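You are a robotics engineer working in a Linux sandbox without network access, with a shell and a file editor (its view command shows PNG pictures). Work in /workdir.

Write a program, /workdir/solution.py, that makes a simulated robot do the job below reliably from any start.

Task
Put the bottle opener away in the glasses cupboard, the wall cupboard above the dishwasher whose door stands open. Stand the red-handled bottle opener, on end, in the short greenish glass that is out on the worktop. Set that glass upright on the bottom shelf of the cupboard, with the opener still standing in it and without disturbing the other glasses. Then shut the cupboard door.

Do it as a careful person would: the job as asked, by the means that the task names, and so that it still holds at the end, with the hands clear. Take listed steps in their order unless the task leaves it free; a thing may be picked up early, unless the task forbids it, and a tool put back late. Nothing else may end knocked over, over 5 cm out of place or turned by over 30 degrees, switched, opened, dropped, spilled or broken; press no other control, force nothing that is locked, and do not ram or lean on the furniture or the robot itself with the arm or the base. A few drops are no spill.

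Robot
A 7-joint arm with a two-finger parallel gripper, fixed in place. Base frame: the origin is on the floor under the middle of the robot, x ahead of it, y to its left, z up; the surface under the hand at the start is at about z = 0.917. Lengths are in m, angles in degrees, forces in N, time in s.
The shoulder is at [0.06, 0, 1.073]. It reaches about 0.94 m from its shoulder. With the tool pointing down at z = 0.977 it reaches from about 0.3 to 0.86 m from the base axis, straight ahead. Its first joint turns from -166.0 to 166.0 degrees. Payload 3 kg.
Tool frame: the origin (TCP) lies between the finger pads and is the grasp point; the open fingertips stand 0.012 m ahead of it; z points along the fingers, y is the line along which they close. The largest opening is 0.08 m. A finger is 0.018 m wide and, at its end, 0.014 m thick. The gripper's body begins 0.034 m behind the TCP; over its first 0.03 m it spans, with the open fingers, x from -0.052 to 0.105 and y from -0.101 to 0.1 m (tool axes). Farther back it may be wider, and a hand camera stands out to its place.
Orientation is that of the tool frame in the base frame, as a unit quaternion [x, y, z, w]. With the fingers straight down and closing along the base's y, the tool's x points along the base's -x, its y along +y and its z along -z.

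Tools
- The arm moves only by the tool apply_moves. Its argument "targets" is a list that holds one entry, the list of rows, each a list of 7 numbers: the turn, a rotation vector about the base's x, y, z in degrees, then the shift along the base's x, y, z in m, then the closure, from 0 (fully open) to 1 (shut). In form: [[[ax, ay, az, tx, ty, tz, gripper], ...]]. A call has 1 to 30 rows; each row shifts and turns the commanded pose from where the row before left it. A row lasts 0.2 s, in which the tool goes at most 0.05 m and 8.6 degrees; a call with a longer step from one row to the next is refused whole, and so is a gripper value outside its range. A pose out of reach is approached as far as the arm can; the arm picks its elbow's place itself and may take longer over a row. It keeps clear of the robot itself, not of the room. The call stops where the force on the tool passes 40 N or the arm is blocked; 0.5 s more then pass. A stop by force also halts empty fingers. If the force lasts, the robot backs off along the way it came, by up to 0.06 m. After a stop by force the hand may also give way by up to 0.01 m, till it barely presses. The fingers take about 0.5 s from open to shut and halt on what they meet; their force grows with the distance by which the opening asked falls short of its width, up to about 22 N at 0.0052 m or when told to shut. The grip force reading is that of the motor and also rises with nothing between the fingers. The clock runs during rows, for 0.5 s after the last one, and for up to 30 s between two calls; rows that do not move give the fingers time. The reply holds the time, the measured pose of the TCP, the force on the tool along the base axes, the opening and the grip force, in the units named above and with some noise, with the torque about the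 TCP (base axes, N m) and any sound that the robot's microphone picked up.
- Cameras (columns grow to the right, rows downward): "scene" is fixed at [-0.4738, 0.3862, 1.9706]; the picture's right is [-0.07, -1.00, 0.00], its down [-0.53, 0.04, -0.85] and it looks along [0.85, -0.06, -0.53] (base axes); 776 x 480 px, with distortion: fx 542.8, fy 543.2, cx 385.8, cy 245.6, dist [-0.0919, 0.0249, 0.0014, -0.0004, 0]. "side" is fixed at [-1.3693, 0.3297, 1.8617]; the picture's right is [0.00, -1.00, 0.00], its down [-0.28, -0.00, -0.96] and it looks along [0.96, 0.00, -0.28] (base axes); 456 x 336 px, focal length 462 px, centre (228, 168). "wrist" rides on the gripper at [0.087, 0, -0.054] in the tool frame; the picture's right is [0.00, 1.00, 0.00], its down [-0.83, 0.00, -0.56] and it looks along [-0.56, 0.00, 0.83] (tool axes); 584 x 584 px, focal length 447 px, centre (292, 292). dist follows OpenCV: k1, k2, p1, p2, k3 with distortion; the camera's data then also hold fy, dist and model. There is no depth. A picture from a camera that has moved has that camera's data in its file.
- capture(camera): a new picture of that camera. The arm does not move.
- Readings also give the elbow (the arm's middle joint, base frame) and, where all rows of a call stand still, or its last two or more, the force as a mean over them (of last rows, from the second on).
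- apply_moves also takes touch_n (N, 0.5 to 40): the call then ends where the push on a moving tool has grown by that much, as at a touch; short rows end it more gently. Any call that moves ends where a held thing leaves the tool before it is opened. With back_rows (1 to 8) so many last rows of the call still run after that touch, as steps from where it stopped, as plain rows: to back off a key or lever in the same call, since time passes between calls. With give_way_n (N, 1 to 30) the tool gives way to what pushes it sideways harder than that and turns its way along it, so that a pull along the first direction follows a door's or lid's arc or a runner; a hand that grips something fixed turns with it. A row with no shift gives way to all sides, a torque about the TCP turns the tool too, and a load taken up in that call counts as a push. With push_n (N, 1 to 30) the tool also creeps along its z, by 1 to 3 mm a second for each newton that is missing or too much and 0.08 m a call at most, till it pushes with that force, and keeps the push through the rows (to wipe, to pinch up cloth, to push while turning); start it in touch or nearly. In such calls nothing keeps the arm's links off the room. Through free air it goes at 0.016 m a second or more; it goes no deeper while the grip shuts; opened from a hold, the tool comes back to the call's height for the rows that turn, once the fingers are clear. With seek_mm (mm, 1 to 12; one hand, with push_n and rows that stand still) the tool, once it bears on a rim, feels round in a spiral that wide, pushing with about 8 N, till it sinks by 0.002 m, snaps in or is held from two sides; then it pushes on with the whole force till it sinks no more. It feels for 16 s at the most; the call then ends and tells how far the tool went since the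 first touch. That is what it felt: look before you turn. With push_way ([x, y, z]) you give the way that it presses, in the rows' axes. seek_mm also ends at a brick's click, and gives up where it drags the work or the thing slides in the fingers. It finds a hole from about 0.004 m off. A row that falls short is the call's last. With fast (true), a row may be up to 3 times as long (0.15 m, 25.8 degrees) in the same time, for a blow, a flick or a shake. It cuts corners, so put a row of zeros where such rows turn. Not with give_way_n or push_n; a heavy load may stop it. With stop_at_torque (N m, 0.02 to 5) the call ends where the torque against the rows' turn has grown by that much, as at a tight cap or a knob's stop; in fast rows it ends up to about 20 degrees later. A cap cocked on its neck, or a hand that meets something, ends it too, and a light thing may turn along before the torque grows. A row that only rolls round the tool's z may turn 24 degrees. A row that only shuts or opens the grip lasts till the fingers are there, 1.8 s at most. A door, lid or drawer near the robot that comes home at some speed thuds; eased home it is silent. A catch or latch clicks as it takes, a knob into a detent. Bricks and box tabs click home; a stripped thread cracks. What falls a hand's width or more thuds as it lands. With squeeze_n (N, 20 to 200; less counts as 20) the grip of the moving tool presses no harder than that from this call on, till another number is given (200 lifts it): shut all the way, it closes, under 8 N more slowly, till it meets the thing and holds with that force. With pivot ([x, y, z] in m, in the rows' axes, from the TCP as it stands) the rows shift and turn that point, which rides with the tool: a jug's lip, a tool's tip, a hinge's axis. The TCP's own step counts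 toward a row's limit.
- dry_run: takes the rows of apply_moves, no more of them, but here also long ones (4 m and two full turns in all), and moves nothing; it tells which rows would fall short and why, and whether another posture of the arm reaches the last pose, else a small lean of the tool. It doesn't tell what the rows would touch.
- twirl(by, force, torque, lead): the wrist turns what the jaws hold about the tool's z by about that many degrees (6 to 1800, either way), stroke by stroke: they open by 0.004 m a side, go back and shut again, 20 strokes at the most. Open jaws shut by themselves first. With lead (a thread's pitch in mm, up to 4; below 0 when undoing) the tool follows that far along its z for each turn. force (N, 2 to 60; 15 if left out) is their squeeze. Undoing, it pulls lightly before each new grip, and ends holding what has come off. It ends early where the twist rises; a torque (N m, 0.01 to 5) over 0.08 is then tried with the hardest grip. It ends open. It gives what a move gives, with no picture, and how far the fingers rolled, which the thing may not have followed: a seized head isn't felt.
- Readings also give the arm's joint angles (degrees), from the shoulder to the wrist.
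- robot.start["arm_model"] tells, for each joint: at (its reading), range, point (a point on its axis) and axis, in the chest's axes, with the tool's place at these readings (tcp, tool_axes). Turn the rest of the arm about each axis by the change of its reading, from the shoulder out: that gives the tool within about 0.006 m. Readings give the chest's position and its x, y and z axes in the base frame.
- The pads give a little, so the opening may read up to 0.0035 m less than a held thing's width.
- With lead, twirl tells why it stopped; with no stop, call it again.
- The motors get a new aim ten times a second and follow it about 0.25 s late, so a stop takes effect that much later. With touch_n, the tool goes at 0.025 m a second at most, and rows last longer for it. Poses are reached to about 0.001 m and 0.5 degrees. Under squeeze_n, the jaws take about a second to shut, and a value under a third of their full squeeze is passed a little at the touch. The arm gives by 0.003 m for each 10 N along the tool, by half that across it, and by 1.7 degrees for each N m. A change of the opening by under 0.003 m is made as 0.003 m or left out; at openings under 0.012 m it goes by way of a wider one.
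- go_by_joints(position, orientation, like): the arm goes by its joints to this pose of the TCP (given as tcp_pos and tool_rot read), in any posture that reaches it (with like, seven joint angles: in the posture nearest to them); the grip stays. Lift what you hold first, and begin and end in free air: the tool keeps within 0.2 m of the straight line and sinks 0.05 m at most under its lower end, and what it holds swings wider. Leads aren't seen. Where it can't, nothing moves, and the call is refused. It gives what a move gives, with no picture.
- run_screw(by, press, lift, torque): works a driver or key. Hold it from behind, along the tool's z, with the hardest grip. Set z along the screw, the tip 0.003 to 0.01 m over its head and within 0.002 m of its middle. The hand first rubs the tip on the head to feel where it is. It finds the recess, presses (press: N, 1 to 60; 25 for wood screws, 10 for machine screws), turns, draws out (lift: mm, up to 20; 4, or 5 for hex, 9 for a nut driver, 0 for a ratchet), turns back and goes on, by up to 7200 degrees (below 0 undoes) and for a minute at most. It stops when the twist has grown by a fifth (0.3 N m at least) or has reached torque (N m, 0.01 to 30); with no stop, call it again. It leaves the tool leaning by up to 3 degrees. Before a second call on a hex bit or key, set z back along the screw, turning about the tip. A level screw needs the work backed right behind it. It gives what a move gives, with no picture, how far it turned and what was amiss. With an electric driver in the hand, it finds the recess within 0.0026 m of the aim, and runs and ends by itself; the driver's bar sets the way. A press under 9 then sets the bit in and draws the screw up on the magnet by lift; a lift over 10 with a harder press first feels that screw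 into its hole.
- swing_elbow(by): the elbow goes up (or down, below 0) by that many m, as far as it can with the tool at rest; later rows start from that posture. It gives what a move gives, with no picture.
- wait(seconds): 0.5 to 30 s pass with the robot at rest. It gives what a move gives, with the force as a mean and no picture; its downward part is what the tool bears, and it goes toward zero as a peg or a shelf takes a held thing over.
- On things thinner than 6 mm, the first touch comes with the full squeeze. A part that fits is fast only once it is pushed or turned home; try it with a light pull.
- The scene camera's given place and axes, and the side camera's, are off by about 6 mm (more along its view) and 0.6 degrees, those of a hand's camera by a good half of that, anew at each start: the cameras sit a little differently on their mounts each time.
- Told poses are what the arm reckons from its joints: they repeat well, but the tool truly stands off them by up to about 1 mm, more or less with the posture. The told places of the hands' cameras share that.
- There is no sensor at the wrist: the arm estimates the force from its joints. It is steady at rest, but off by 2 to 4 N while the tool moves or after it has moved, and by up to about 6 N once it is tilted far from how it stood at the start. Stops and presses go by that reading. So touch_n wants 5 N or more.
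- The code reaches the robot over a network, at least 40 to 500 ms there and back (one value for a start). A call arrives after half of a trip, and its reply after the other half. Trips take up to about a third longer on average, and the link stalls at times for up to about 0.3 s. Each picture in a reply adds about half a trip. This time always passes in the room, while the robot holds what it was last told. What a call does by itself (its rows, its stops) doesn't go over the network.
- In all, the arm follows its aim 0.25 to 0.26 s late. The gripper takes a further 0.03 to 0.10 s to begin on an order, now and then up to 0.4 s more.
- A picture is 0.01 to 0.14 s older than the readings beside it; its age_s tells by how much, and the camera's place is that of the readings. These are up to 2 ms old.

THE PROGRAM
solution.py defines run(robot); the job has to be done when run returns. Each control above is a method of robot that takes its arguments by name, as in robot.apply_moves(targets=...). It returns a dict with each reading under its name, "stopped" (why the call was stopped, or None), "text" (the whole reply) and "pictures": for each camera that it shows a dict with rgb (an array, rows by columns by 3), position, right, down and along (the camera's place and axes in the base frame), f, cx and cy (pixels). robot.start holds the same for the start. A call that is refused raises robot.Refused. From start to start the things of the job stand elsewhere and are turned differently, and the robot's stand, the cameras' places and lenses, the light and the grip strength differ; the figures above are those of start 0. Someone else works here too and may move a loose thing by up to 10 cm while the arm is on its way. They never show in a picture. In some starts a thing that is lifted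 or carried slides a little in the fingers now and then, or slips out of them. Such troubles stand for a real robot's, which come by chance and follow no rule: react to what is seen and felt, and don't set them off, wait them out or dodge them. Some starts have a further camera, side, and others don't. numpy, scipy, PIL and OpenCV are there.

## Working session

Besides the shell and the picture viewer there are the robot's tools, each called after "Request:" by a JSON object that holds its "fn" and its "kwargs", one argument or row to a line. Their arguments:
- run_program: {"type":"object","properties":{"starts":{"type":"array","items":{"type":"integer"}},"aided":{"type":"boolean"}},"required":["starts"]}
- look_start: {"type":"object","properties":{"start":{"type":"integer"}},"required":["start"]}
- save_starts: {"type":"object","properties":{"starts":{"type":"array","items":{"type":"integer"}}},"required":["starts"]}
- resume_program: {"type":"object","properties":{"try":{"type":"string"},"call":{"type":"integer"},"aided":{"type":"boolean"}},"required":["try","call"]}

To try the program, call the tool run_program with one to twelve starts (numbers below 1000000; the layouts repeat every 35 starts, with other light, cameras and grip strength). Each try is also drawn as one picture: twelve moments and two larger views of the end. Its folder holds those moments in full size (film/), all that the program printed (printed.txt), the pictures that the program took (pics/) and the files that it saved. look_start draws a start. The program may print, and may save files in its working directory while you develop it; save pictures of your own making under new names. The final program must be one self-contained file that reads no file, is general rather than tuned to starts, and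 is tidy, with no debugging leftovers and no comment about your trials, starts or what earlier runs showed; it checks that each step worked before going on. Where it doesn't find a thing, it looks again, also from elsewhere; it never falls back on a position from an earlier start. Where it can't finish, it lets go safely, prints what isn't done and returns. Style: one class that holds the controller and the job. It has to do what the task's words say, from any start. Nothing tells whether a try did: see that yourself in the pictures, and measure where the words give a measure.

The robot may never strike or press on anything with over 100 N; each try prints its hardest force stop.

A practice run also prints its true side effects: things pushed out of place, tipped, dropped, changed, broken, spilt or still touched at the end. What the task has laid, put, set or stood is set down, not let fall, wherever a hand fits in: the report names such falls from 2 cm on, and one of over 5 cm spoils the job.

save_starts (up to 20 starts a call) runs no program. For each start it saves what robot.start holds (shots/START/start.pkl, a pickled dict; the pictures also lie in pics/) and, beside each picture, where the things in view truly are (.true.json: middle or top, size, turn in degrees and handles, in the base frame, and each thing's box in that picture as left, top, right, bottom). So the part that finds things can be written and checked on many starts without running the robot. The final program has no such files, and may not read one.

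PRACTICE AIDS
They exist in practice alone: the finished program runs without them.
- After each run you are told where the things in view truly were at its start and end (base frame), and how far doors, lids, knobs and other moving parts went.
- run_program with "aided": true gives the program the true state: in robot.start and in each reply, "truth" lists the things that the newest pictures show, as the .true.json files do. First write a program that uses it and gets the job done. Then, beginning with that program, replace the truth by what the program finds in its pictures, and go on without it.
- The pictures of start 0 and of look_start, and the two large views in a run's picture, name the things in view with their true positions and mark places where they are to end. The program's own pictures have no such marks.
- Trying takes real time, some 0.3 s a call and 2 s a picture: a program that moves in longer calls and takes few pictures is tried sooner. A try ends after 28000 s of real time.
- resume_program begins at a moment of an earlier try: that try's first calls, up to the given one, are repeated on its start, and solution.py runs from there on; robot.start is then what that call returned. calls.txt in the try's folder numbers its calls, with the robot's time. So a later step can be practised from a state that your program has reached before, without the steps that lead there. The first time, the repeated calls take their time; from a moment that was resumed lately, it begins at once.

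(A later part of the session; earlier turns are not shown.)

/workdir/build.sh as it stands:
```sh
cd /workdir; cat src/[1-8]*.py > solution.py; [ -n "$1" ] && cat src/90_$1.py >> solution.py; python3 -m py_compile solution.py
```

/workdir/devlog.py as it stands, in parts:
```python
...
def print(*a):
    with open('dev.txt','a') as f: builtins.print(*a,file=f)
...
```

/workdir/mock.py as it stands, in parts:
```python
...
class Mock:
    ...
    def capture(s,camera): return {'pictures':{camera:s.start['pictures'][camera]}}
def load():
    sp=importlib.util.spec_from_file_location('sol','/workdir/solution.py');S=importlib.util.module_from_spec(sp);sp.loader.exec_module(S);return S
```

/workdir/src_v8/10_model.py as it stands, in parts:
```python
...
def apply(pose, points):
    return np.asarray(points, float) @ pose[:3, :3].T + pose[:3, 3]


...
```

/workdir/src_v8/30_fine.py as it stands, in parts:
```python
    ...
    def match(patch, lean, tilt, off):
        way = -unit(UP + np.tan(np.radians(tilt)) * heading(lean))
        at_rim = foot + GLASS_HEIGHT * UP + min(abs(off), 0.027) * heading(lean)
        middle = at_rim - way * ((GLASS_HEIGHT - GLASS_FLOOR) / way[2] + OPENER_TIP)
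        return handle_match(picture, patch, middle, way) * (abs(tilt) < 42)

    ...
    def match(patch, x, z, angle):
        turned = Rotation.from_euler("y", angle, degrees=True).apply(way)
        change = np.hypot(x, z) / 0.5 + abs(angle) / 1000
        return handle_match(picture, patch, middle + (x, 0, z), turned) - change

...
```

```bash
cd /workdir; grep -n -A14 "def check_grip" src_v[1-7]/*.py | cut -c1-190 | head -120; cat t_slipstat.py; cat devlog.py
```

```text
v8 final candidate 9581f4b8f724d61bd43cd0bc1dff6650  solution.py
src_v1/45_find.py:95:    def check_grip(self):
src_v1/45_find.py-96-        """See how the opener sits between the fingers."""
src_v1/45_find.py-97-        match, *grip = find_held_opener(seen_from(self.camera, self.picture()), *self.grip)
src_v1/45_find.py-98-        if match < 0.6 or not 0.008 < self.state["width"] < 0.03:
src_v1/45_find.py-99-            raise Setback("the opener is not held as it should be")
src_v1/45_find.py-100-        self.grip = grip
src_v1/45_find.py-101-
src_v1/45_find.py-102-    def home_in(self, plan, find, what):
src_v1/45_find.py-103-        """Go to a thing and look again, till it is where it was planned for; returns the poses."""
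src_v1/45_find.py-104-        for _ in range(4):
src_v1/45_find.py-105-            number = self.go(*plan(), what)
src_v1/45_find.py-106-            find()
src_v1/45_find.py-107-            poses = [leg[0][number] for leg in plan()[0]]
src_v1/45_find.py-108-            if alike(self.tool, poses[0], 0.02, 10):
src_v1/45_find.py-109-                return poses
--
src_v2/45_find.py:96:    def check_grip(self):
src_v2/45_find.py-97-        """See how the opener sits between the fingers."""
src_v2/45_find.py-98-        match, *grip = find_held_opener(seen_from(self.camera, self.picture()), *self.grip)
src_v2/45_find.py-99-        if match < 0.6 or not 0.008 < self.state["width"] < 0.03:
src_v2/45_find.py-100-            raise Setback("the opener is not held as it should be")
src_v2/45_find.py-101-
src_v2/45_find.py-102-    def home_in(self, plan, find, what):
src_v2/45_find.py-103-        """Go to a thing and look again, till it is where it was planned for; returns the poses."""
src_v2/45_find.py-104-        for _ in range(4):
src_v2/45_find.py-105-            number = self.go(*plan(), what)
src_v2/45_find.py-106-            find()
src_v2/45_find.py-107-            poses = [leg[0][number] for leg in plan()[0]]
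src_v2/45_find.py-108-            if alike(self.tool, poses[0], 0.02, 10):
src_v2/45_find.py-109-                return poses
src_v2/45_find.py-110-        raise Setback(f"{what} does not stay in its place")
--
src_v3/45_find.py:107:    def check_grip(self):
src_v3/45_find.py-108-        """See how the opener sits between the fingers."""
src_v3/45_find.py-109-        match, *grip = find_held_opener(seen_from(self.camera, self.picture()), *self.grip)
src_v3/45_find.py-110-        if match < 0.6 or not 0.008 < self.state["width"] < 0.03:
src_v3/45_find.py-111-            raise Setback("the opener is not held as it should be")
src_v3/45_find.py-112-
src_v3/45_find.py-113-    def home_in(self, plan, find, what):
src_v3/45_find.py-114-        """Go to a thing and look again, till it is where it was planned for; returns the poses."""
src_v3/45_find.py-115-        for _ in range(4):
src_v3/45_find.py-116-            number = self.go(*plan(), what)
src_v3/45_find.py-117-            find()
src_v3/45_find.py-118-            poses = [leg[0][number] for leg in plan()[0]]
src_v3/45_find.py-119-            if alike(self.tool, poses[0], 0.02, 10):
src_v3/45_find.py-120-                return poses
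src_v3/45_find.py-121-        raise Setback(f"{what} does not stay in its place")
--
src_v4/45_find.py:108:    def check_grip(self):
src_v4/45_find.py-109-        """See how the opener sits between the fingers."""
src_v4/45_find.py-110-        match, *grip = find_held_opener(seen_from(self.camera, self.picture()), *self.grip)
src_v4/45_find.py-111-        if match < 0.6 or not 0.008 < self.state["width"] < 0.03:
src_v4/45_find.py-112-            raise Setback("the opener is not held as it should be")
src_v4/45_find.py-113-
src_v4/45_find.py-114-    def home_in(self, plan, find, what):
src_v4/45_find.py-115-        """Go to a thing and look again, till it is where it was planned for; returns the poses."""
src_v4/45_find.py-116-        for _ in range(4):
src_v4/45_find.py-117-            number = self.go(*plan(), what)
src_v4/45_find.py-118-            find()
src_v4/45_find.py-119-            poses = [leg[0][number] for leg in plan()[0]]
src_v4/45_find.py-120-            if alike(self.tool, poses[0], 0.02, 10):
src_v4/45_find.py-121-                return poses
src_v4/45_find.py-122-        raise Setback(f"{what} does not stay in its place")
--
src_v5/45_find.py:108:    def check_grip(self):
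src_v5/45_find.py-109-        """Make sure that the opener is still between the fingers."""
src_v5/45_find.py-110-        match = held_opener_match(seen_from(self.camera, self.picture()), *self.grip)
src_v5/45_find.py-111-        if match < 0.6 or not 0.008 < self.state["width"] < 0.03:
src_v5/45_find.py-112-            raise Setback("the opener is not held as it should be")
src_v5/45_find.py-113-
src_v5/45_find.py-114-    def home_in(self, plan, find, what):
src_v5/45_find.py-115-        """Go to a thing and look again, till it is where it was planned for; returns the poses."""
src_v5/45_find.py-116-        for _ in range(4):
src_v5/45_find.py-117-            number = self.go(*plan(), what)
src_v5/45_find.py-118-            find()
src_v5/45_find.py-119-            poses = [leg[0][number] for leg in plan()[0]]
src_v5/45_find.py-120-            if alike(self.tool, poses[0], 0.02, 10):
src_v5/45_find.py-121-                return poses
src_v5/45_find.py-122-        raise Setback(f"{what} does not stay in its place")
--
src_v6/45_find.py:117:    def check_grip(self):
src_v6/45_find.py-118-        """Make sure that the opener is still between the fingers."""
src_v6/45_find.py-119-        match = held_opener_match(seen_from(self.camera, self.picture()), *self.grip)
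src_v6/45_find.py-120-        if match < 0.6 or not 0.008 < self.state["width"] < 0.03:
src_v6/45_find.py-121-            raise Setback("the opener is not held as it should be")
src_v6/45_find.py-122-
src_v6/45_find.py-123-    def home_in(self, plan, find, what):
src_v6/45_find.py-124-        """Go to a thing and look again, till it is where it was planned for; returns the poses."""
src_v6/45_find.py-125-        for _ in range(4):
src_v6/45_find.py-126-            number = self.go(*plan(), what)
src_v6/45_find.py-127-            find()
src_v6/45_find.py-128-            poses = [leg[0][number] for leg in plan()[0]]
src_v6/45_find.py-129-            if alike(self.tool, poses[0], 0.02, 10):
src_v6/45_find.py-130-                return poses
src_v6/45_find.py-131-        raise Setback(f"{what} does not stay in its place")
--
src_v7/45_find.py:117:    def check_grip(self):
src_v7/45_find.py-118-        """Make sure that the opener is still between the fingers."""
src_v7/45_find.py-119-        match = held_opener_match(seen_from(self.camera, self.picture()), *self.grip)
src_v7/45_find.py-120-        if match < 0.6 or not 0.008 < self.state["width"] < 0.03:
src_v7/45_find.py-121-            raise Setback("the opener is not held as it should be")
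src_v7/45_find.py-122-
src_v7/45_find.py-123-    def home_in(self, plan, find, what):
src_v7/45_find.py-124-        """Go to a thing and look again, till it is where it was planned for; returns the poses."""
src_v7/45_find.py-125-        for _ in range(4):
src_v7/45_find.py-126-            number = self.go(*plan(), what)
src_v7/45_find.py-127-            find()
src_v7/45_find.py-128-            poses = [leg[0][number] for leg in plan()[0]]
src_v7/45_find.py-129-            if alike(self.tool, poses[0], 0.02, 10):
src_v7/45_find.py-130-                return poses
src_v7/45_find.py-131-        raise Setback(f"{what} does not stay in its place")
import glob,re,numpy as np,pickle
rows=[]
for f in sorted(glob.glob('runs/0[12]*/dev.txt')):
    if int(f[5:8])<15: continue
    t=open(f).read().split('\n');cur=None
    for l in t:
        if 'pick_opener' in l and l.startswith('>'): cur='new'
        m=re.match(r'\s+held (\d+) bottle opener \[(.*)\] (\S+) w (\S+)',l)
        if m and cur=='new': cur=[f[5:-8],int(m[1]),*map(float,m[2].split()),float(m[3]),float(m[4]),0];rows.append(cur)
        if isinstance(cur,list) and 'left the tool' in l: cur[-1]=int(l.split()[1])-cur[1];cur=None
        if 'shelve_glass' in l: cur=None
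z=np.array([r[4] for r in rows]);s=np.array([r[-1]>0 for r in rows]);a=np.array([r[5] for r in rows])
for lo,hi in ((-9,3.5),(3.5,4.5),(4.5,5.5),(5.5,6.5),(6.5,20)):
    k=(z>=lo)&(z<hi);print(lo,hi,k.sum(),s[k].sum())
for r in rows:
    if r[4]>5.8: print(r)
print('calls from grasp to slip',sorted(r[-1] for r in rows if r[-1]))
import pickle,time,builtins,numpy as np
def print(*a):
    with open('dev.txt','a') as f: builtins.print(*a,file=f)
def truth_frame(t):
    dr=t['glasses cupboard door']; p=np.array(dr['pivot'][:2]); c=np.array(dr['centre'][:2])
    a=np.degrees(np.arctan2(*(c-p)[::-1]))-np.degrees(np.arctan2(0.611-0.753,0.278-0.533))-(62-dr['now'])
    yaw=np.radians(round(((a+180)%360-180)/5)*5)
    T=np.eye(4);T[:2,:2]=[[np.cos(yaw),-np.sin(yaw)],[np.sin(yaw),np.cos(yaw)]];T[:2,3]=p
    return np.linalg.inv(T)
class Logged:
    def __init__(s,robot):
        s.r=robot;s.start=robot.start;s.Refused=robot.Refused;s.things={};s.held={};s.log=[];s.n=0;s.note('start',{},robot.start);s.t=time.time()
    def note(s,name,a,r):
        tr=r.get('truth') or []
        if isinstance(tr,dict): tr=tr.get('things',tr)
        for x in tr:
            if x['name']=='green glass' and x['centre'][2]>1.7: continue
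            o=s.things.get(x['name'])
            if o and x['name'] in('bottle opener','green glass','glasses cupboard door') and (np.abs(np.subtract(o['centre'],x['centre'])).max()>0.002 or abs((o.get('tilt') or 0)-(x.get('tilt') or 0))>1) and (not .01<r.get('width',0)<.075 or x['name']=='green glass' and (r.get('width',1)<.03 or abs(o['tilt']-x['tilt'])>1)) and name!='capture':
                print('   truth',s.n,x['name'],x['centre'],'tilt',x.get('tilt'),'yaw',x.get('yaw'),x.get('now',''))
            s.things[x['name']]=x
            w=r.get('width')
            if w and r['finger_force']>5 and (x['name']=='bottle opener' and .01<w<.03 or x['name']=='green glass' and .05<w<.072):
                from scipy.spatial.transform import Rotation
                R=Rotation.from_quat(r['tool_rot']).inv();p=R.apply(np.subtract(x['centre'],r['tcp_pos']));ang=x.get('tilt')
                if x['name']=='bottle opener':
                    v=R.apply(np.subtract(x['centre'],x['handles'][0]));v/=np.linalg.norm(v);p=p-v*.048;ang=np.degrees(np.arctan2(v[2],-v[0]))
                old=s.held.get(x['name'])
                if not old or np.abs(old[0]-p).max()>.002 or abs(old[1]-ang)>2.5:
                    s.held[x['name']]=(p,ang);print('   held',s.n,x['name'],(p*1000).round(1),round(float(ang),1),'w',w)
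            elif w: s.held.pop(x['name'],None)
        s.log.append((s.n,name,a,r))
    def __getattr__(s,name):
        def f(**a):
            s.n+=1
            try: r=getattr(s.r,name)(**a)
            except s.Refused as e:
                print('  call',s.n,name,'REFUSED',np.round(a.get('like',0)));s.log.append((s.n,name,a,{'pictures':{},'refused':str(e)}));raise
            if name!='capture' and name!='dry_run':
                like=a.get('like'); dev=np.abs(np.subtract(like,r['joint angles'])).max() if like else 0
                snd=[l for l in r['text'].split('\n') if 'sound' in l or 'hear' in l or 'leant' in l]
                if r['stopped'] or dev>12 or snd or np.abs(r['force']).max()>8: print('  call',s.n,name,'t',r['time'],'stopped',r['stopped'],'dev %.1f'%dev,'F',r['force'],'w',r['width'],snd)
            if name=='capture' and 'tag' in s.__dict__: r['tag']=s.tag()
            s.note(name,a,r);return r
        return f
    def save(s):
        print('real time %.0f'%(time.time()-s.t));pickle.dump(s.log,open('log.pkl','wb'))

def instrument(G):
    """run() that logs all calls and prints what the vision finds beside the truth"""
    np.set_printoptions(precision=4,suppress=True,linewidth=200)
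    Job=G['Job'];apply=G['apply'];unit=G['unit'];az=G['azimuth_of'];wrap=G['wrap']
    def run(robot):
        import inspect
        robot=Logged(robot);aided='glasses cupboard door' in robot.things
        TB=truth_frame(robot.things) if aided else None
        G['print']=lambda *a:(print(*a),builtins.print(*a))
        job=Job(robot);mm=lambda v:(np.array(v)*1000).round(1)
        def tk(p): return apply(job.base,p)
        def opener():
            t=robot.things['bottle opener'];c=tk(t['centre']);w=unit(c-tk(t['handles'][0]));return c-w*.048,w
        def spy(name,show):
            f=G[name]
            def g(*a,**k):
                r=f(*a,**k)
                try:
                    if not any(x.function=='check_glass' and name=='find_rims' for x in inspect.stack()[1:4]): print('   ',robot.n,name,show(r,*a))
                except Exception as e: print('   ',robot.n,name,'?',repr(e))
                return r
            G[name]=g
        def rims(r,pic,middle,span,*a):
            s=[round(float(x[0]),2) for x in r[:3 if middle[2]!=1.364+.095 else 8]]
            if abs(middle[2]-1.459)<1e-6: return [(round(float(a),2),*b[:2].round(3).tolist()) for a,b in r[:7]]
            return (s,r[0][1].round(3),mm(r[0][1]-tk(robot.things['green glass']['centre'])-(0,0,.04)) if aided else '')
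        def lying(r,*a):
            if not aided or r[1] is None: return r
            o,w=opener();return round(r[0],2),mm(r[1]-o),round(float(wrap(az(r[2])-az(w))),1)
        def held(r,pic,m0,w0):
            if r[1] is None: return r
            ang=lambda w:round(float(np.degrees(np.arctan2(w[2],-w[0]))),1);out=[round(r[0],2),'was',mm(m0),ang(w0),'now',mm(r[1]),ang(r[2])]
            if aided: o,w=opener();I=np.linalg.inv(job.tool);out+=['true',mm(apply(I,o)),ang(I[:3,:3]@w)]
            return out
        spy('find_rims',rims);spy('find_lying_opener',lying);spy('held_opener_match',lambda r,*a:round(r,2))
        spy('find_standing_opener',lambda r,*a:(round(r[0],2),r[1],round(float(az(-opener()[1]))) if aided else ''))
        spy('search',lambda r,*a:r);spy('fit_kitchen',lambda r,*a:r)
        def trace(name,after=None):
            f=getattr(job,name)
            def g(*a,**k):
                if not after: print('>',robot.n,name,'t',job.state['time'])
                r=f(*a,**k)
                if after: print('<',robot.n,name,after(r,*a))
                return r
            setattr(job,name,g)
        def frame(*a):
            if not aided: return job.base[:2,3],az(job.base[:3,0]),job.door
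            E=job.base@np.linalg.inv(TB);return 'err at shelf',mm(apply(E,(.05,-.45,0))-(.05,-.45,0))[:2],'yaw',az(E[:3,0]).round(2),'door',job.door
        for n in 'move_glass guess_door pick_opener lay_opener stand_opener shelve_glass return_glass check_shelf push_glass_in push_door let_go'.split(): trace(n)
        trace('survey',frame);trace('find_kitchen_roughly',frame)
        trace('find_door',lambda *a:(job.door,robot.things['glasses cupboard door']['now'] if aided else ''))
        trace('set_down',lambda r,p,b:(r,mm(job.tool[:3,3]-p[:3,3])))
        trace('plan_carry',lambda r:('az',az(r[1][0,:3,2]).round(),'spot',r[1][-1,:3,3].round(3),az(r[1][-1,:3,2]).round(),'pitch',np.degrees(np.arcsin(-r[1][-1,2,2])).round()))
        robot.tag=lambda:'/'.join(f.function for f in inspect.stack()[2:8] if f.function in dir(Job) and f.function not in('picture','work','go_on'))
        try: job.work()
        finally: robot.save()
    return run
```

```bash
cd /workdir && python - <<'EOF'
import glob,re,numpy as np
rows=[]
for f in sorted(glob.glob('runs/0[12]*/dev.txt')):
    if int(f[5:8])<13: continue
    cur=None
    for l in open(f).read().split('\n'):
        if l.startswith('>') and 'pick_opener' in l: cur=[f[5:-8],[],'']; rows.append(cur)
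        if cur is None: continue
        m=re.match(r'\s+held (\d+) bottle opener \[(.*)\] (\S+) w (\S+)',l)
        if m: cur[1].append((int(m[1]),*map(float,m[2].split()),float(m[3])))
        if 'left the tool' in l: cur[2]+=' slip@'+l.split()[1]
        if 'set_down' in l and l.startswith('<'): cur[2]+=' '+l[:60]
        if 'held_opener_match' in l: cur[2]+=' chk@'+l.split()[0]
        if 'shelve_glass' in l: cur=None
rows=[r for r in rows if r[1]]
print(len(rows))
for r in rows:
    a=np.array(r[1])
    if np.ptp(a[:,4])>4 or np.ptp(a[:,1])>3 or np.ptp(a[:,3])>3: print(r[0],[tuple(x) for x in r[1]],r[2])
EOF
grep -l "did not come to rest" runs/*/printed.txt; grep -l "not held as it should" runs/*/printed.txt
```

```text
125
013_start13 [(82, 1.8, -0.5, 13.3, 9.9), (85, 2.4, 0.9, 17.3, 12.9)]  slip@89 slip@the
013_start13 [(103, 3.0, -0.4, 10.0, 27.1), (104, 3.8, 0.2, 14.7, 25.2)]  slip@108 slip@the
013_start15 [(46, 1.1, 1.5, 4.8, 12.1), (50, -0.6, 0.3, 5.5, 16.5)]  < 55 set_down (np.True_, array([-0.4,  0.3,  1.5]))
013_start4 [(69, -0.1, 0.8, 11.6, -2.7), (107, -0.3, 0.6, 13.0, -6.8)]  < 107 set_down (np.True_, array([-0.3, -0.1,  0.7]))
013_start4 [(127, 3.0, 0.2, 5.3, 19.9), (129, 2.5, 1.2, 4.1, 25.1)]  < 135 set_down (np.True_, array([-0.4,  0.5, -1. ]))
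013_start5 [(44, -0.8, -0.1, 12.5, -4.8), (47, -1.1, 0.8, 11.9, -1.2), (49, -0.6, 0.2, 10.6, 1.3), (52, -0.8, -0.3, 12.5, -1.2)]  < 54 set_down (np.True_, array([-0.3,  0.7, -0.5]))
013_start8 [(26, 2.6, -0.5, 5.4, 10.3), (29, 1.6, -0.1, 4.9, 16.2)]  < 35 set_down (np.True_, array([-0.3, -0. , -1.2]))
016_start15 [(72, 1.9, 0.0, 2.8, 27.3), (76, 1.2, -0.3, 2.1, 31.7)]  < 82 set_down (np.True_, array([ 0. , -0.2, -1.4]))
016_start19 [(32, 1.2, 0.1, 4.5, 18.3), (37, -2.0, -0.6, 5.4, 23.9), (40, -7.4, 0.8, 8.8, 24.0)]  < 43 set_down (np.True_, array([ 0.1, -0.6,  9.6]))
016_start7 [(31, 3.8, -0.2, 4.3, 18.2), (33, 5.8, -0.8, 1.9, 24.3)]  < 39 set_down (np.True_, array([ 0. ,  0.3, -4.1]))
017_start28 [(27, 3.4, 0.0, 4.7, 19.9), (32, 2.7, -0.3, 5.1, 23.2), (39, 0.3, 0.2, 5.5, 23.9)]  < 39 set_down (np.True_, array([-0.7,  0. ,  2.3]))
017_start29 [(43, 3.3, -0.1, 3.7, 20.0), (51, -2.1, -0.9, 4.8, 22.4)]  < 53 set_down (np.True_, array([0.3, 0.5, 3.3]))
017_start34 [(29, 1.1, 0.5, 3.6, 2.2), (30, 1.1, 0.9, 5.0, 15.5), (31, 1.8, -0.0, 6.9, 12.1)]  < 37 set_down (np.True_, array([-0.1, -0.2,  0. ]))
018_start40 [(38, -0.6, 0.2, 7.3, -4.8), (40, -0.3, 0.4, 5.2, -1.5), (42, -0.5, -0.2, 4.4, 1.6)]  < 47 set_down (np.True_, array([0.6, 0.2, 1.9]))
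018_start45 [(25, 0.6, -0.2, 4.7, 2.5), (31, 0.5, 0.7, 3.7, 7.2)]  < 37 set_down (np.True_, array([ 0. ,  0.2, -0.4]))
018_start61 [(26, -21.7, -0.3, 13.8, -158.1), (30, -25.6, -0.6, 14.5, -161.9), (32, -25.7, 0.0, 15.6, -157.7)]  < 32 set_down (np.True_, array([-0.3,  0.3,  0.1]))
018_start61 [(49, 2.1, 0.4, 4.7, 18.3), (53, 1.7, -0.1, 3.9, 21.4), (54, 1.6, -0.2, 3.7, 24.8)]  < 62 set_down (np.True_, array([-0.1, -1.6, -0.2]))
019_start46 [(24, -0.2, -0.6, 3.6, 2.6), (26, -0.2, -0.4, 2.4, 7.4), (28, -0.7, 0.3, 2.1, 10.1)]  chk@30 < 34 set_down (np.True_, array([-0.4,  0.4, -0. ]))
019_start54 [(61, -4.2, 0.4, 7.5, 19.9), (71, -7.8, -0.6, 10.1, 20.1), (74, -8.7, -1.2, 9.3, 14.4)]  chk@68 < 74 set_down (np.True_, array([-0.3,  0.2, -0.5]))
019_start54 [(98, -6.7, -1.3, 8.5, 19.9), (105, -6.1, 0.8, 9.3, 19.2), (108, -6.8, -1.3, 7.5, 19.9), (109, -7.8, -0.9, 9.8, 21.9), (110, -8.7, -0.4, 9.4, 14.5)]  chk@104 < 110 set_down (np.True_, array([-0.3,  0.2, -0.3]))
019_start54 [(133, -5.4, -0.4, 7.9, 20.3), (137, -8.6, 0.5, 9.4, 22.7), (138, -10.7, 0.3, 11.2, 21.2), (147, -11.1, 0.0, 11.0, 18.4)]  chk@140 < 147 set_down (np.True_, array([-0.3,  0.4,  0.5]))
019_start54 [(243, -4.6, -0.7, 7.1, 19.9), (245, -9.2, -0.4, 9.8, 23.2), (256, -8.7, -0.1, 10.1, 16.3)]  chk@249 < 256 set_down (np.True_, array([-0.3,  0.6,  0.4]))
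019_start58 [(39, 1.6, 0.3, 5.5, 18.1), (43, -1.1, 0.3, 7.6, 20.9), (47, -5.6, 0.7, 9.8, 22.3)]  chk@45 < 50 set_down (np.True_, array([-0.3,  0.4,  7.9]))
025_start102 [(33, 2.3, -0.2, 4.8, 17.8), (35, 2.4, -0.6, 3.6, 27.6), (42, 2.6, -0.0, 3.1, 30.6)]  chk@39 < 43 set_down (np.True_, array([-0.3,  0.3, -0. ]))
025_start157 [(33, 1.6, -0.2, 4.3, 10.1), (34, 1.3, -0.1, 3.6, 13.7), (36, 1.1, -0.3, 3.2, 16.7), (38, 1.2, -0.1, 2.9, 19.3)]  chk@39 < 43 set_down (np.True_, array([-0.8,  0. ,  0.2]))
028_start224 [(34, 1.3, -0.7, 4.9, 9.8), (37, 1.2, -0.9, 4.0, 13.2), (38, -3.7, -0.8, 5.4, 18.0)]  chk@39 < 44 set_down (np.True_, array([-0.3, -0.6,  5. ]))
029_start116 [(33, 3.6, 0.6, 3.8, 10.1), (39, 3.6, 0.7, 1.6, 16.4), (42, 4.3, 0.3, 3.4, 13.8)]  chk@40 < 44 set_down (np.True_, array([ 0.4,  1.1, -3.9]))
029_start154 [(33, 1.6, 0.0, 4.8, 10.2), (38, -1.9, -0.7, 5.2, 15.7), (41, -4.4, -0.6, 6.1, 16.8)]  chk@39 < 44 set_down (np.True_, array([ 0. , -0.1,  6. ]))
029_start189 [(35, 1.9, 0.1, 4.0, 9.9), (38, 5.7, 0.9, 3.1, 11.5)]  chk@40 < 44 set_down (np.True_, array([ 0.5, -1.1, -5.1]))
runs/007_start26/printed.txt
runs/013_start13/printed.txt
runs/015_start13/printed.txt
runs/032_start374/printed.txt
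runs/019_start54/printed.txt
```

```bash
cd /workdir && cp solution.py solution_v8_final.py && cat > solution.py <<'EOF'
import numpy as np
from scipy.spatial.transform import Rotation
def run(robot):
    s=robot.start
    r=robot.wait(seconds=0.5)
    R=Rotation.from_quat(r['tool_rot'])
    print('tcp',r['tcp_pos'],'tool z',R.apply([0,0,1]).round(3),'width',r['width'],'force',r['force'],'stopped',s.get('stopped'))
    c=robot.capture(camera='wrist')
    for x in c.get('truth') or []:
        if x['name'] in('bottle opener','green glass') and x['centre'][2]<1.3:
            print(x['name'],x['centre'],x.get('tilt'),x.get('handles'))
            if x['name']=='bottle opener':
                v=np.subtract(x['centre'],x['handles'][0]);v/=np.linalg.norm(v)
                mid=np.array(x['centre'])-v*.048
                t=R.inv().apply(v)
                print(' middle in tool',(R.inv().apply(mid-r['tcp_pos'])*1000).round(1),'angle',np.degrees(np.arctan2(t[2],-t[0])).round(1),'tip',(mid+v*.118).round(4))
EOF
python - <<'EOF'
import json,numpy as np
for n in('033','058','076','112','128'):
    d=json.load(open(f'runs/032_start374/pics/{n}_wrist.json'))
    z=0.83*np.array(d['along'])-0.56*np.array(d['down'])
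    print(n,d['position'],'tool pitch',np.degrees(np.arcsin(-z[2]/np.linalg.norm(z))).round(1),z.round(2))
EOF
```

```text
033 [0.4023, 0.3615, 1.0457] tool pitch 87.3 [-0.02  0.04 -1.  ]
058 [0.5478, 0.3847, 1.0355] tool pitch 85.7 [-0.02 -0.07 -1.  ]
076 [0.6021, 0.4034, 1.2333] tool pitch 33.1 [ 0.83 -0.15 -0.55]
112 [0.4353, 0.5954, 1.0231] tool pitch 77.5 [ 0.11 -0.19 -0.98]
128 [0.597, 0.4233, 1.2342] tool pitch 33.3 [ 0.79 -0.28 -0.55]
```

Request:
{"fn": "resume_program", "kwargs": {
  "try": "032_start374",
  "call": 64,
  "aided": true
}}

```text
start 374: the program ran to its end; ended at 135 s after 2 calls; force stops 0; side effects: green glass is still touched; bottle opener is still touched; picture: runs/033_start374/film.png
truly, at the start (base frame, m): bottle opener middle [0.455, 0.245, 0.922], turned -66.0 degrees; green glass middle [0.696, 0.387, 0.95], turned 87.0 degrees; glasses cupboard door middle [0.378, 0.511, 1.705], turned to 62.0 degrees (shut 0.0, open 105.0); front left burner cap middle [0.515, -0.12, 0.94], turned -90.0 degrees; tall glass middle [0.722, 0.142, 1.67], turned -99.0 degrees; front left pan support middle [0.515, -0.12, 0.938], turned -90.0 degrees; water glass middle [0.725, 0.399, 1.412], turned -75.0 degrees; back left burner cap middle [0.755, -0.095, 0.94], turned -90.0 degrees; back left pan support middle [0.755, -0.095, 0.938], turned -90.0 degrees; tall glass middle [0.72, 0.227, 1.67], turned -88.0 degrees
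truly, at the end (base frame, m): bottle opener middle [0.737, 0.381, 0.985], turned -9.0 degrees; green glass middle [0.689, 0.389, 0.95], turned 86.0 degrees; glasses cupboard door middle [0.378, 0.511, 1.705], turned to 62.0 degrees (shut 0.0, open 105.0); kitchen roll middle [0.76, 0.636, 1.043], turned -90.0 degrees; kitchen roll holder middle [0.775, 0.625, 1.084], turned -90.0 degrees; water glass middle [0.725, 0.399, 1.412], turned -75.0 degrees
truly, parts that move: glasses cupboard door turns from 0 (shut) to 105 (open) degrees: 62 at the start, 62 to 62 on the way, 62 at the end; gas hob front left knob turns from 0 (shut) to 160 (open) degrees: 0 at the start, 0 to 0 on the way, 0 at the end
tcp [0.7141, 0.3841, 1.0264] tool z [ 0.941 -0.161 -0.296] width 0.0222 force [1.6, -0.6, -0.3] stopped None
bottle opener [0.737, 0.381, 0.985] 121 [[0.72, 0.383, 1.012]]
 middle in tool [-1.6  0.5 -2.2] angle 49.6 tip [0.7742 0.3766 0.9259]
green glass [0.689, 0.389, 0.95] 0 None
```

Request:
{"fn": "resume_program", "kwargs": {
  "try": "032_start374",
  "call": 53,
  "aided": true
}}

```text
start 374: the program ran to its end; ended at 109 s after 2 calls; force stops 0; side effects: bottle opener is still touched; picture: runs/034_start374/film.png
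truly, at the start (base frame, m): bottle opener middle [0.455, 0.245, 0.922], turned -66.0 degrees; green glass middle [0.696, 0.387, 0.95], turned 87.0 degrees; glasses cupboard door middle [0.378, 0.511, 1.705], turned to 62.0 degrees (shut 0.0, open 105.0); front left burner cap middle [0.515, -0.12, 0.94], turned -90.0 degrees; tall glass middle [0.722, 0.142, 1.67], turned -99.0 degrees; front left pan support middle [0.515, -0.12, 0.938], turned -90.0 degrees; water glass middle [0.725, 0.399, 1.412], turned -75.0 degrees; back left burner cap middle [0.755, -0.095, 0.94], turned -90.0 degrees; back left pan support middle [0.755, -0.095, 0.938], turned -90.0 degrees; tall glass middle [0.72, 0.227, 1.67], turned -88.0 degrees
truly, at the end (base frame, m): bottle opener middle [0.514, 0.253, 1.006], turned -104.0 degrees; green glass middle [0.696, 0.387, 0.95], turned 87.0 degrees; glasses cupboard door middle [0.378, 0.511, 1.705], turned to 62.0 degrees (shut 0.0, open 105.0); kitchen roll middle [0.76, 0.636, 1.043], turned -90.0 degrees; kitchen roll holder middle [0.775, 0.625, 1.084], turned -90.0 degrees; front left pan support middle [0.515, -0.12, 0.938], turned -90.0 degrees
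truly, parts that move: glasses cupboard door turns from 0 (shut) to 105 (open) degrees: 62 at the start, 62 to 62 on the way, 62 at the end
tcp [0.5262, 0.2982, 1.0091] tool z [-0.013 -0.068 -0.998] width 0.022 force [-0.6, 1.4, -3.1] stopped None
bottle opener [0.514, 0.253, 1.006] 18 [[0.522, 0.283, 1.006]]
 middle in tool [ 1.4 -0.1  3. ] angle 4.0 tip [0.496  0.1854 1.006 ]
green glass [0.696, 0.387, 0.95] 0 None
```

Request:
{"fn": "resume_program", "kwargs": {
  "try": "032_start374",
  "call": 59,
  "aided": true
}}

```text
start 374: the program ran to its end; ended at 126 s after 2 calls; force stops 0; side effects: bottle opener is still touched; picture: runs/035_start374/film.png
truly, at the start (base frame, m): bottle opener middle [0.455, 0.245, 0.922], turned -66.0 degrees; green glass middle [0.696, 0.387, 0.95], turned 87.0 degrees; glasses cupboard door middle [0.378, 0.511, 1.705], turned to 62.0 degrees (shut 0.0, open 105.0); front left burner cap middle [0.515, -0.12, 0.94], turned -90.0 degrees; tall glass middle [0.722, 0.142, 1.67], turned -99.0 degrees; front left pan support middle [0.515, -0.12, 0.938], turned -90.0 degrees; water glass middle [0.725, 0.399, 1.412], turned -75.0 degrees; back left burner cap middle [0.755, -0.095, 0.94], turned -90.0 degrees; back left pan support middle [0.755, -0.095, 0.938], turned -90.0 degrees; tall glass middle [0.72, 0.227, 1.67], turned -88.0 degrees
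truly, at the end (base frame, m): bottle opener middle [0.584, 0.407, 1.087], turned 170.0 degrees; green glass middle [0.696, 0.387, 0.95], turned 87.0 degrees; glasses cupboard door middle [0.378, 0.511, 1.705], turned to 62.0 degrees (shut 0.0, open 105.0); kitchen roll middle [0.76, 0.636, 1.043], turned -90.0 degrees; water glass middle [0.725, 0.399, 1.412], turned -75.0 degrees; kitchen roll holder middle [0.775, 0.625, 1.084], turned -90.0 degrees
truly, parts that move: glasses cupboard door turns from 0 (shut) to 105 (open) degrees: 62 at the start, 62 to 62 on the way, 62 at the end; gas hob front left knob turns from 0 (shut) to 160 (open) degrees: 0 at the start, 0 to 0 on the way, 0 at the end
tcp [0.6001, 0.4038, 1.1321] tool z [ 0.827 -0.14  -0.544] width 0.022 force [2.3, 0.9, -1.8] stopped None
bottle opener [0.584, 0.407, 1.087] 69 [[0.596, 0.404, 1.116]]
 middle in tool [0.5 1.  2.5] angle 9.9 tip [0.5574 0.4137 1.0226]
green glass [0.696, 0.387, 0.95] 0 None
```

Request:
{"fn": "resume_program", "kwargs": {
  "try": "032_start374",
  "call": 63,
  "aided": true
}}

```text
start 374: the program ran to its end; ended at 129 s after 2 calls; force stops 0; side effects: bottle opener is still touched; picture: runs/036_start374/film.png
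truly, at the start (base frame, m): bottle opener middle [0.455, 0.245, 0.922], turned -66.0 degrees; green glass middle [0.696, 0.387, 0.95], turned 87.0 degrees; glasses cupboard door middle [0.378, 0.511, 1.705], turned to 62.0 degrees (shut 0.0, open 105.0); front left burner cap middle [0.515, -0.12, 0.94], turned -90.0 degrees; tall glass middle [0.722, 0.142, 1.67], turned -99.0 degrees; front left pan support middle [0.515, -0.12, 0.938], turned -90.0 degrees; water glass middle [0.725, 0.399, 1.412], turned -75.0 degrees; back left burner cap middle [0.755, -0.095, 0.94], turned -90.0 degrees; back left pan support middle [0.755, -0.095, 0.938], turned -90.0 degrees; tall glass middle [0.72, 0.227, 1.67], turned -88.0 degrees
truly, at the end (base frame, m): bottle opener middle [0.712, 0.385, 1.06], turned 170.0 degrees; green glass middle [0.696, 0.387, 0.95], turned 87.0 degrees; glasses cupboard door middle [0.378, 0.511, 1.705], turned to 62.0 degrees (shut 0.0, open 105.0); kitchen roll middle [0.76, 0.636, 1.043], turned -90.0 degrees; water glass middle [0.725, 0.399, 1.412], turned -75.0 degrees; kitchen roll holder middle [0.775, 0.625, 1.084], turned -90.0 degrees
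truly, parts that move: glasses cupboard door turns from 0 (shut) to 105 (open) degrees: 62 at the start, 62 to 62 on the way, 62 at the end
tcp [0.7145, 0.3838, 1.107] tool z [ 0.943 -0.159 -0.292] width 0.022 force [0.5, -0.7, -0.7] stopped None
bottle opener [0.712, 0.385, 1.06] 84 [[0.715, 0.384, 1.091]]
 middle in tool [ 1.3 -0.   1.8] angle 11.2 tip [0.7053 0.3872 0.9904]
green glass [0.696, 0.387, 0.95] 0 None
```

```bash
cd /workdir && ./build.sh && md5sum solution.py solution_v8_final.py runs/032_start384/solution.py runs/030_start350/solution.py && rm solution_v8_final.py && tail -4 solution.py && grep -nE "open\(|pickle|devlog|truth|^class " solution.py; echo "done:" $(grep -l "^Done" runs/03[012]_start*/printed.txt | wc -l) "slips:" $(cat runs/03[012]_start*/printed.txt | grep -c slipped) "in tries:" $(grep -l slipped runs/03[012]_start*/printed.txt | wc -l) "missed:" $(cat runs/03[012]_start*/printed.txt | grep -c missed)
```

```text
9581f4b8f724d61bd43cd0bc1dff6650  solution.py
9581f4b8f724d61bd43cd0bc1dff6650  solution_v8_final.py
9581f4b8f724d61bd43cd0bc1dff6650  runs/032_start384/solution.py
9581f4b8f724d61bd43cd0bc1dff6650  runs/030_start350/solution.py


def run(robot):
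    Job(robot).work()
588:class Job:
done: 35 slips: 11 in tries: 8 missed: 2
```

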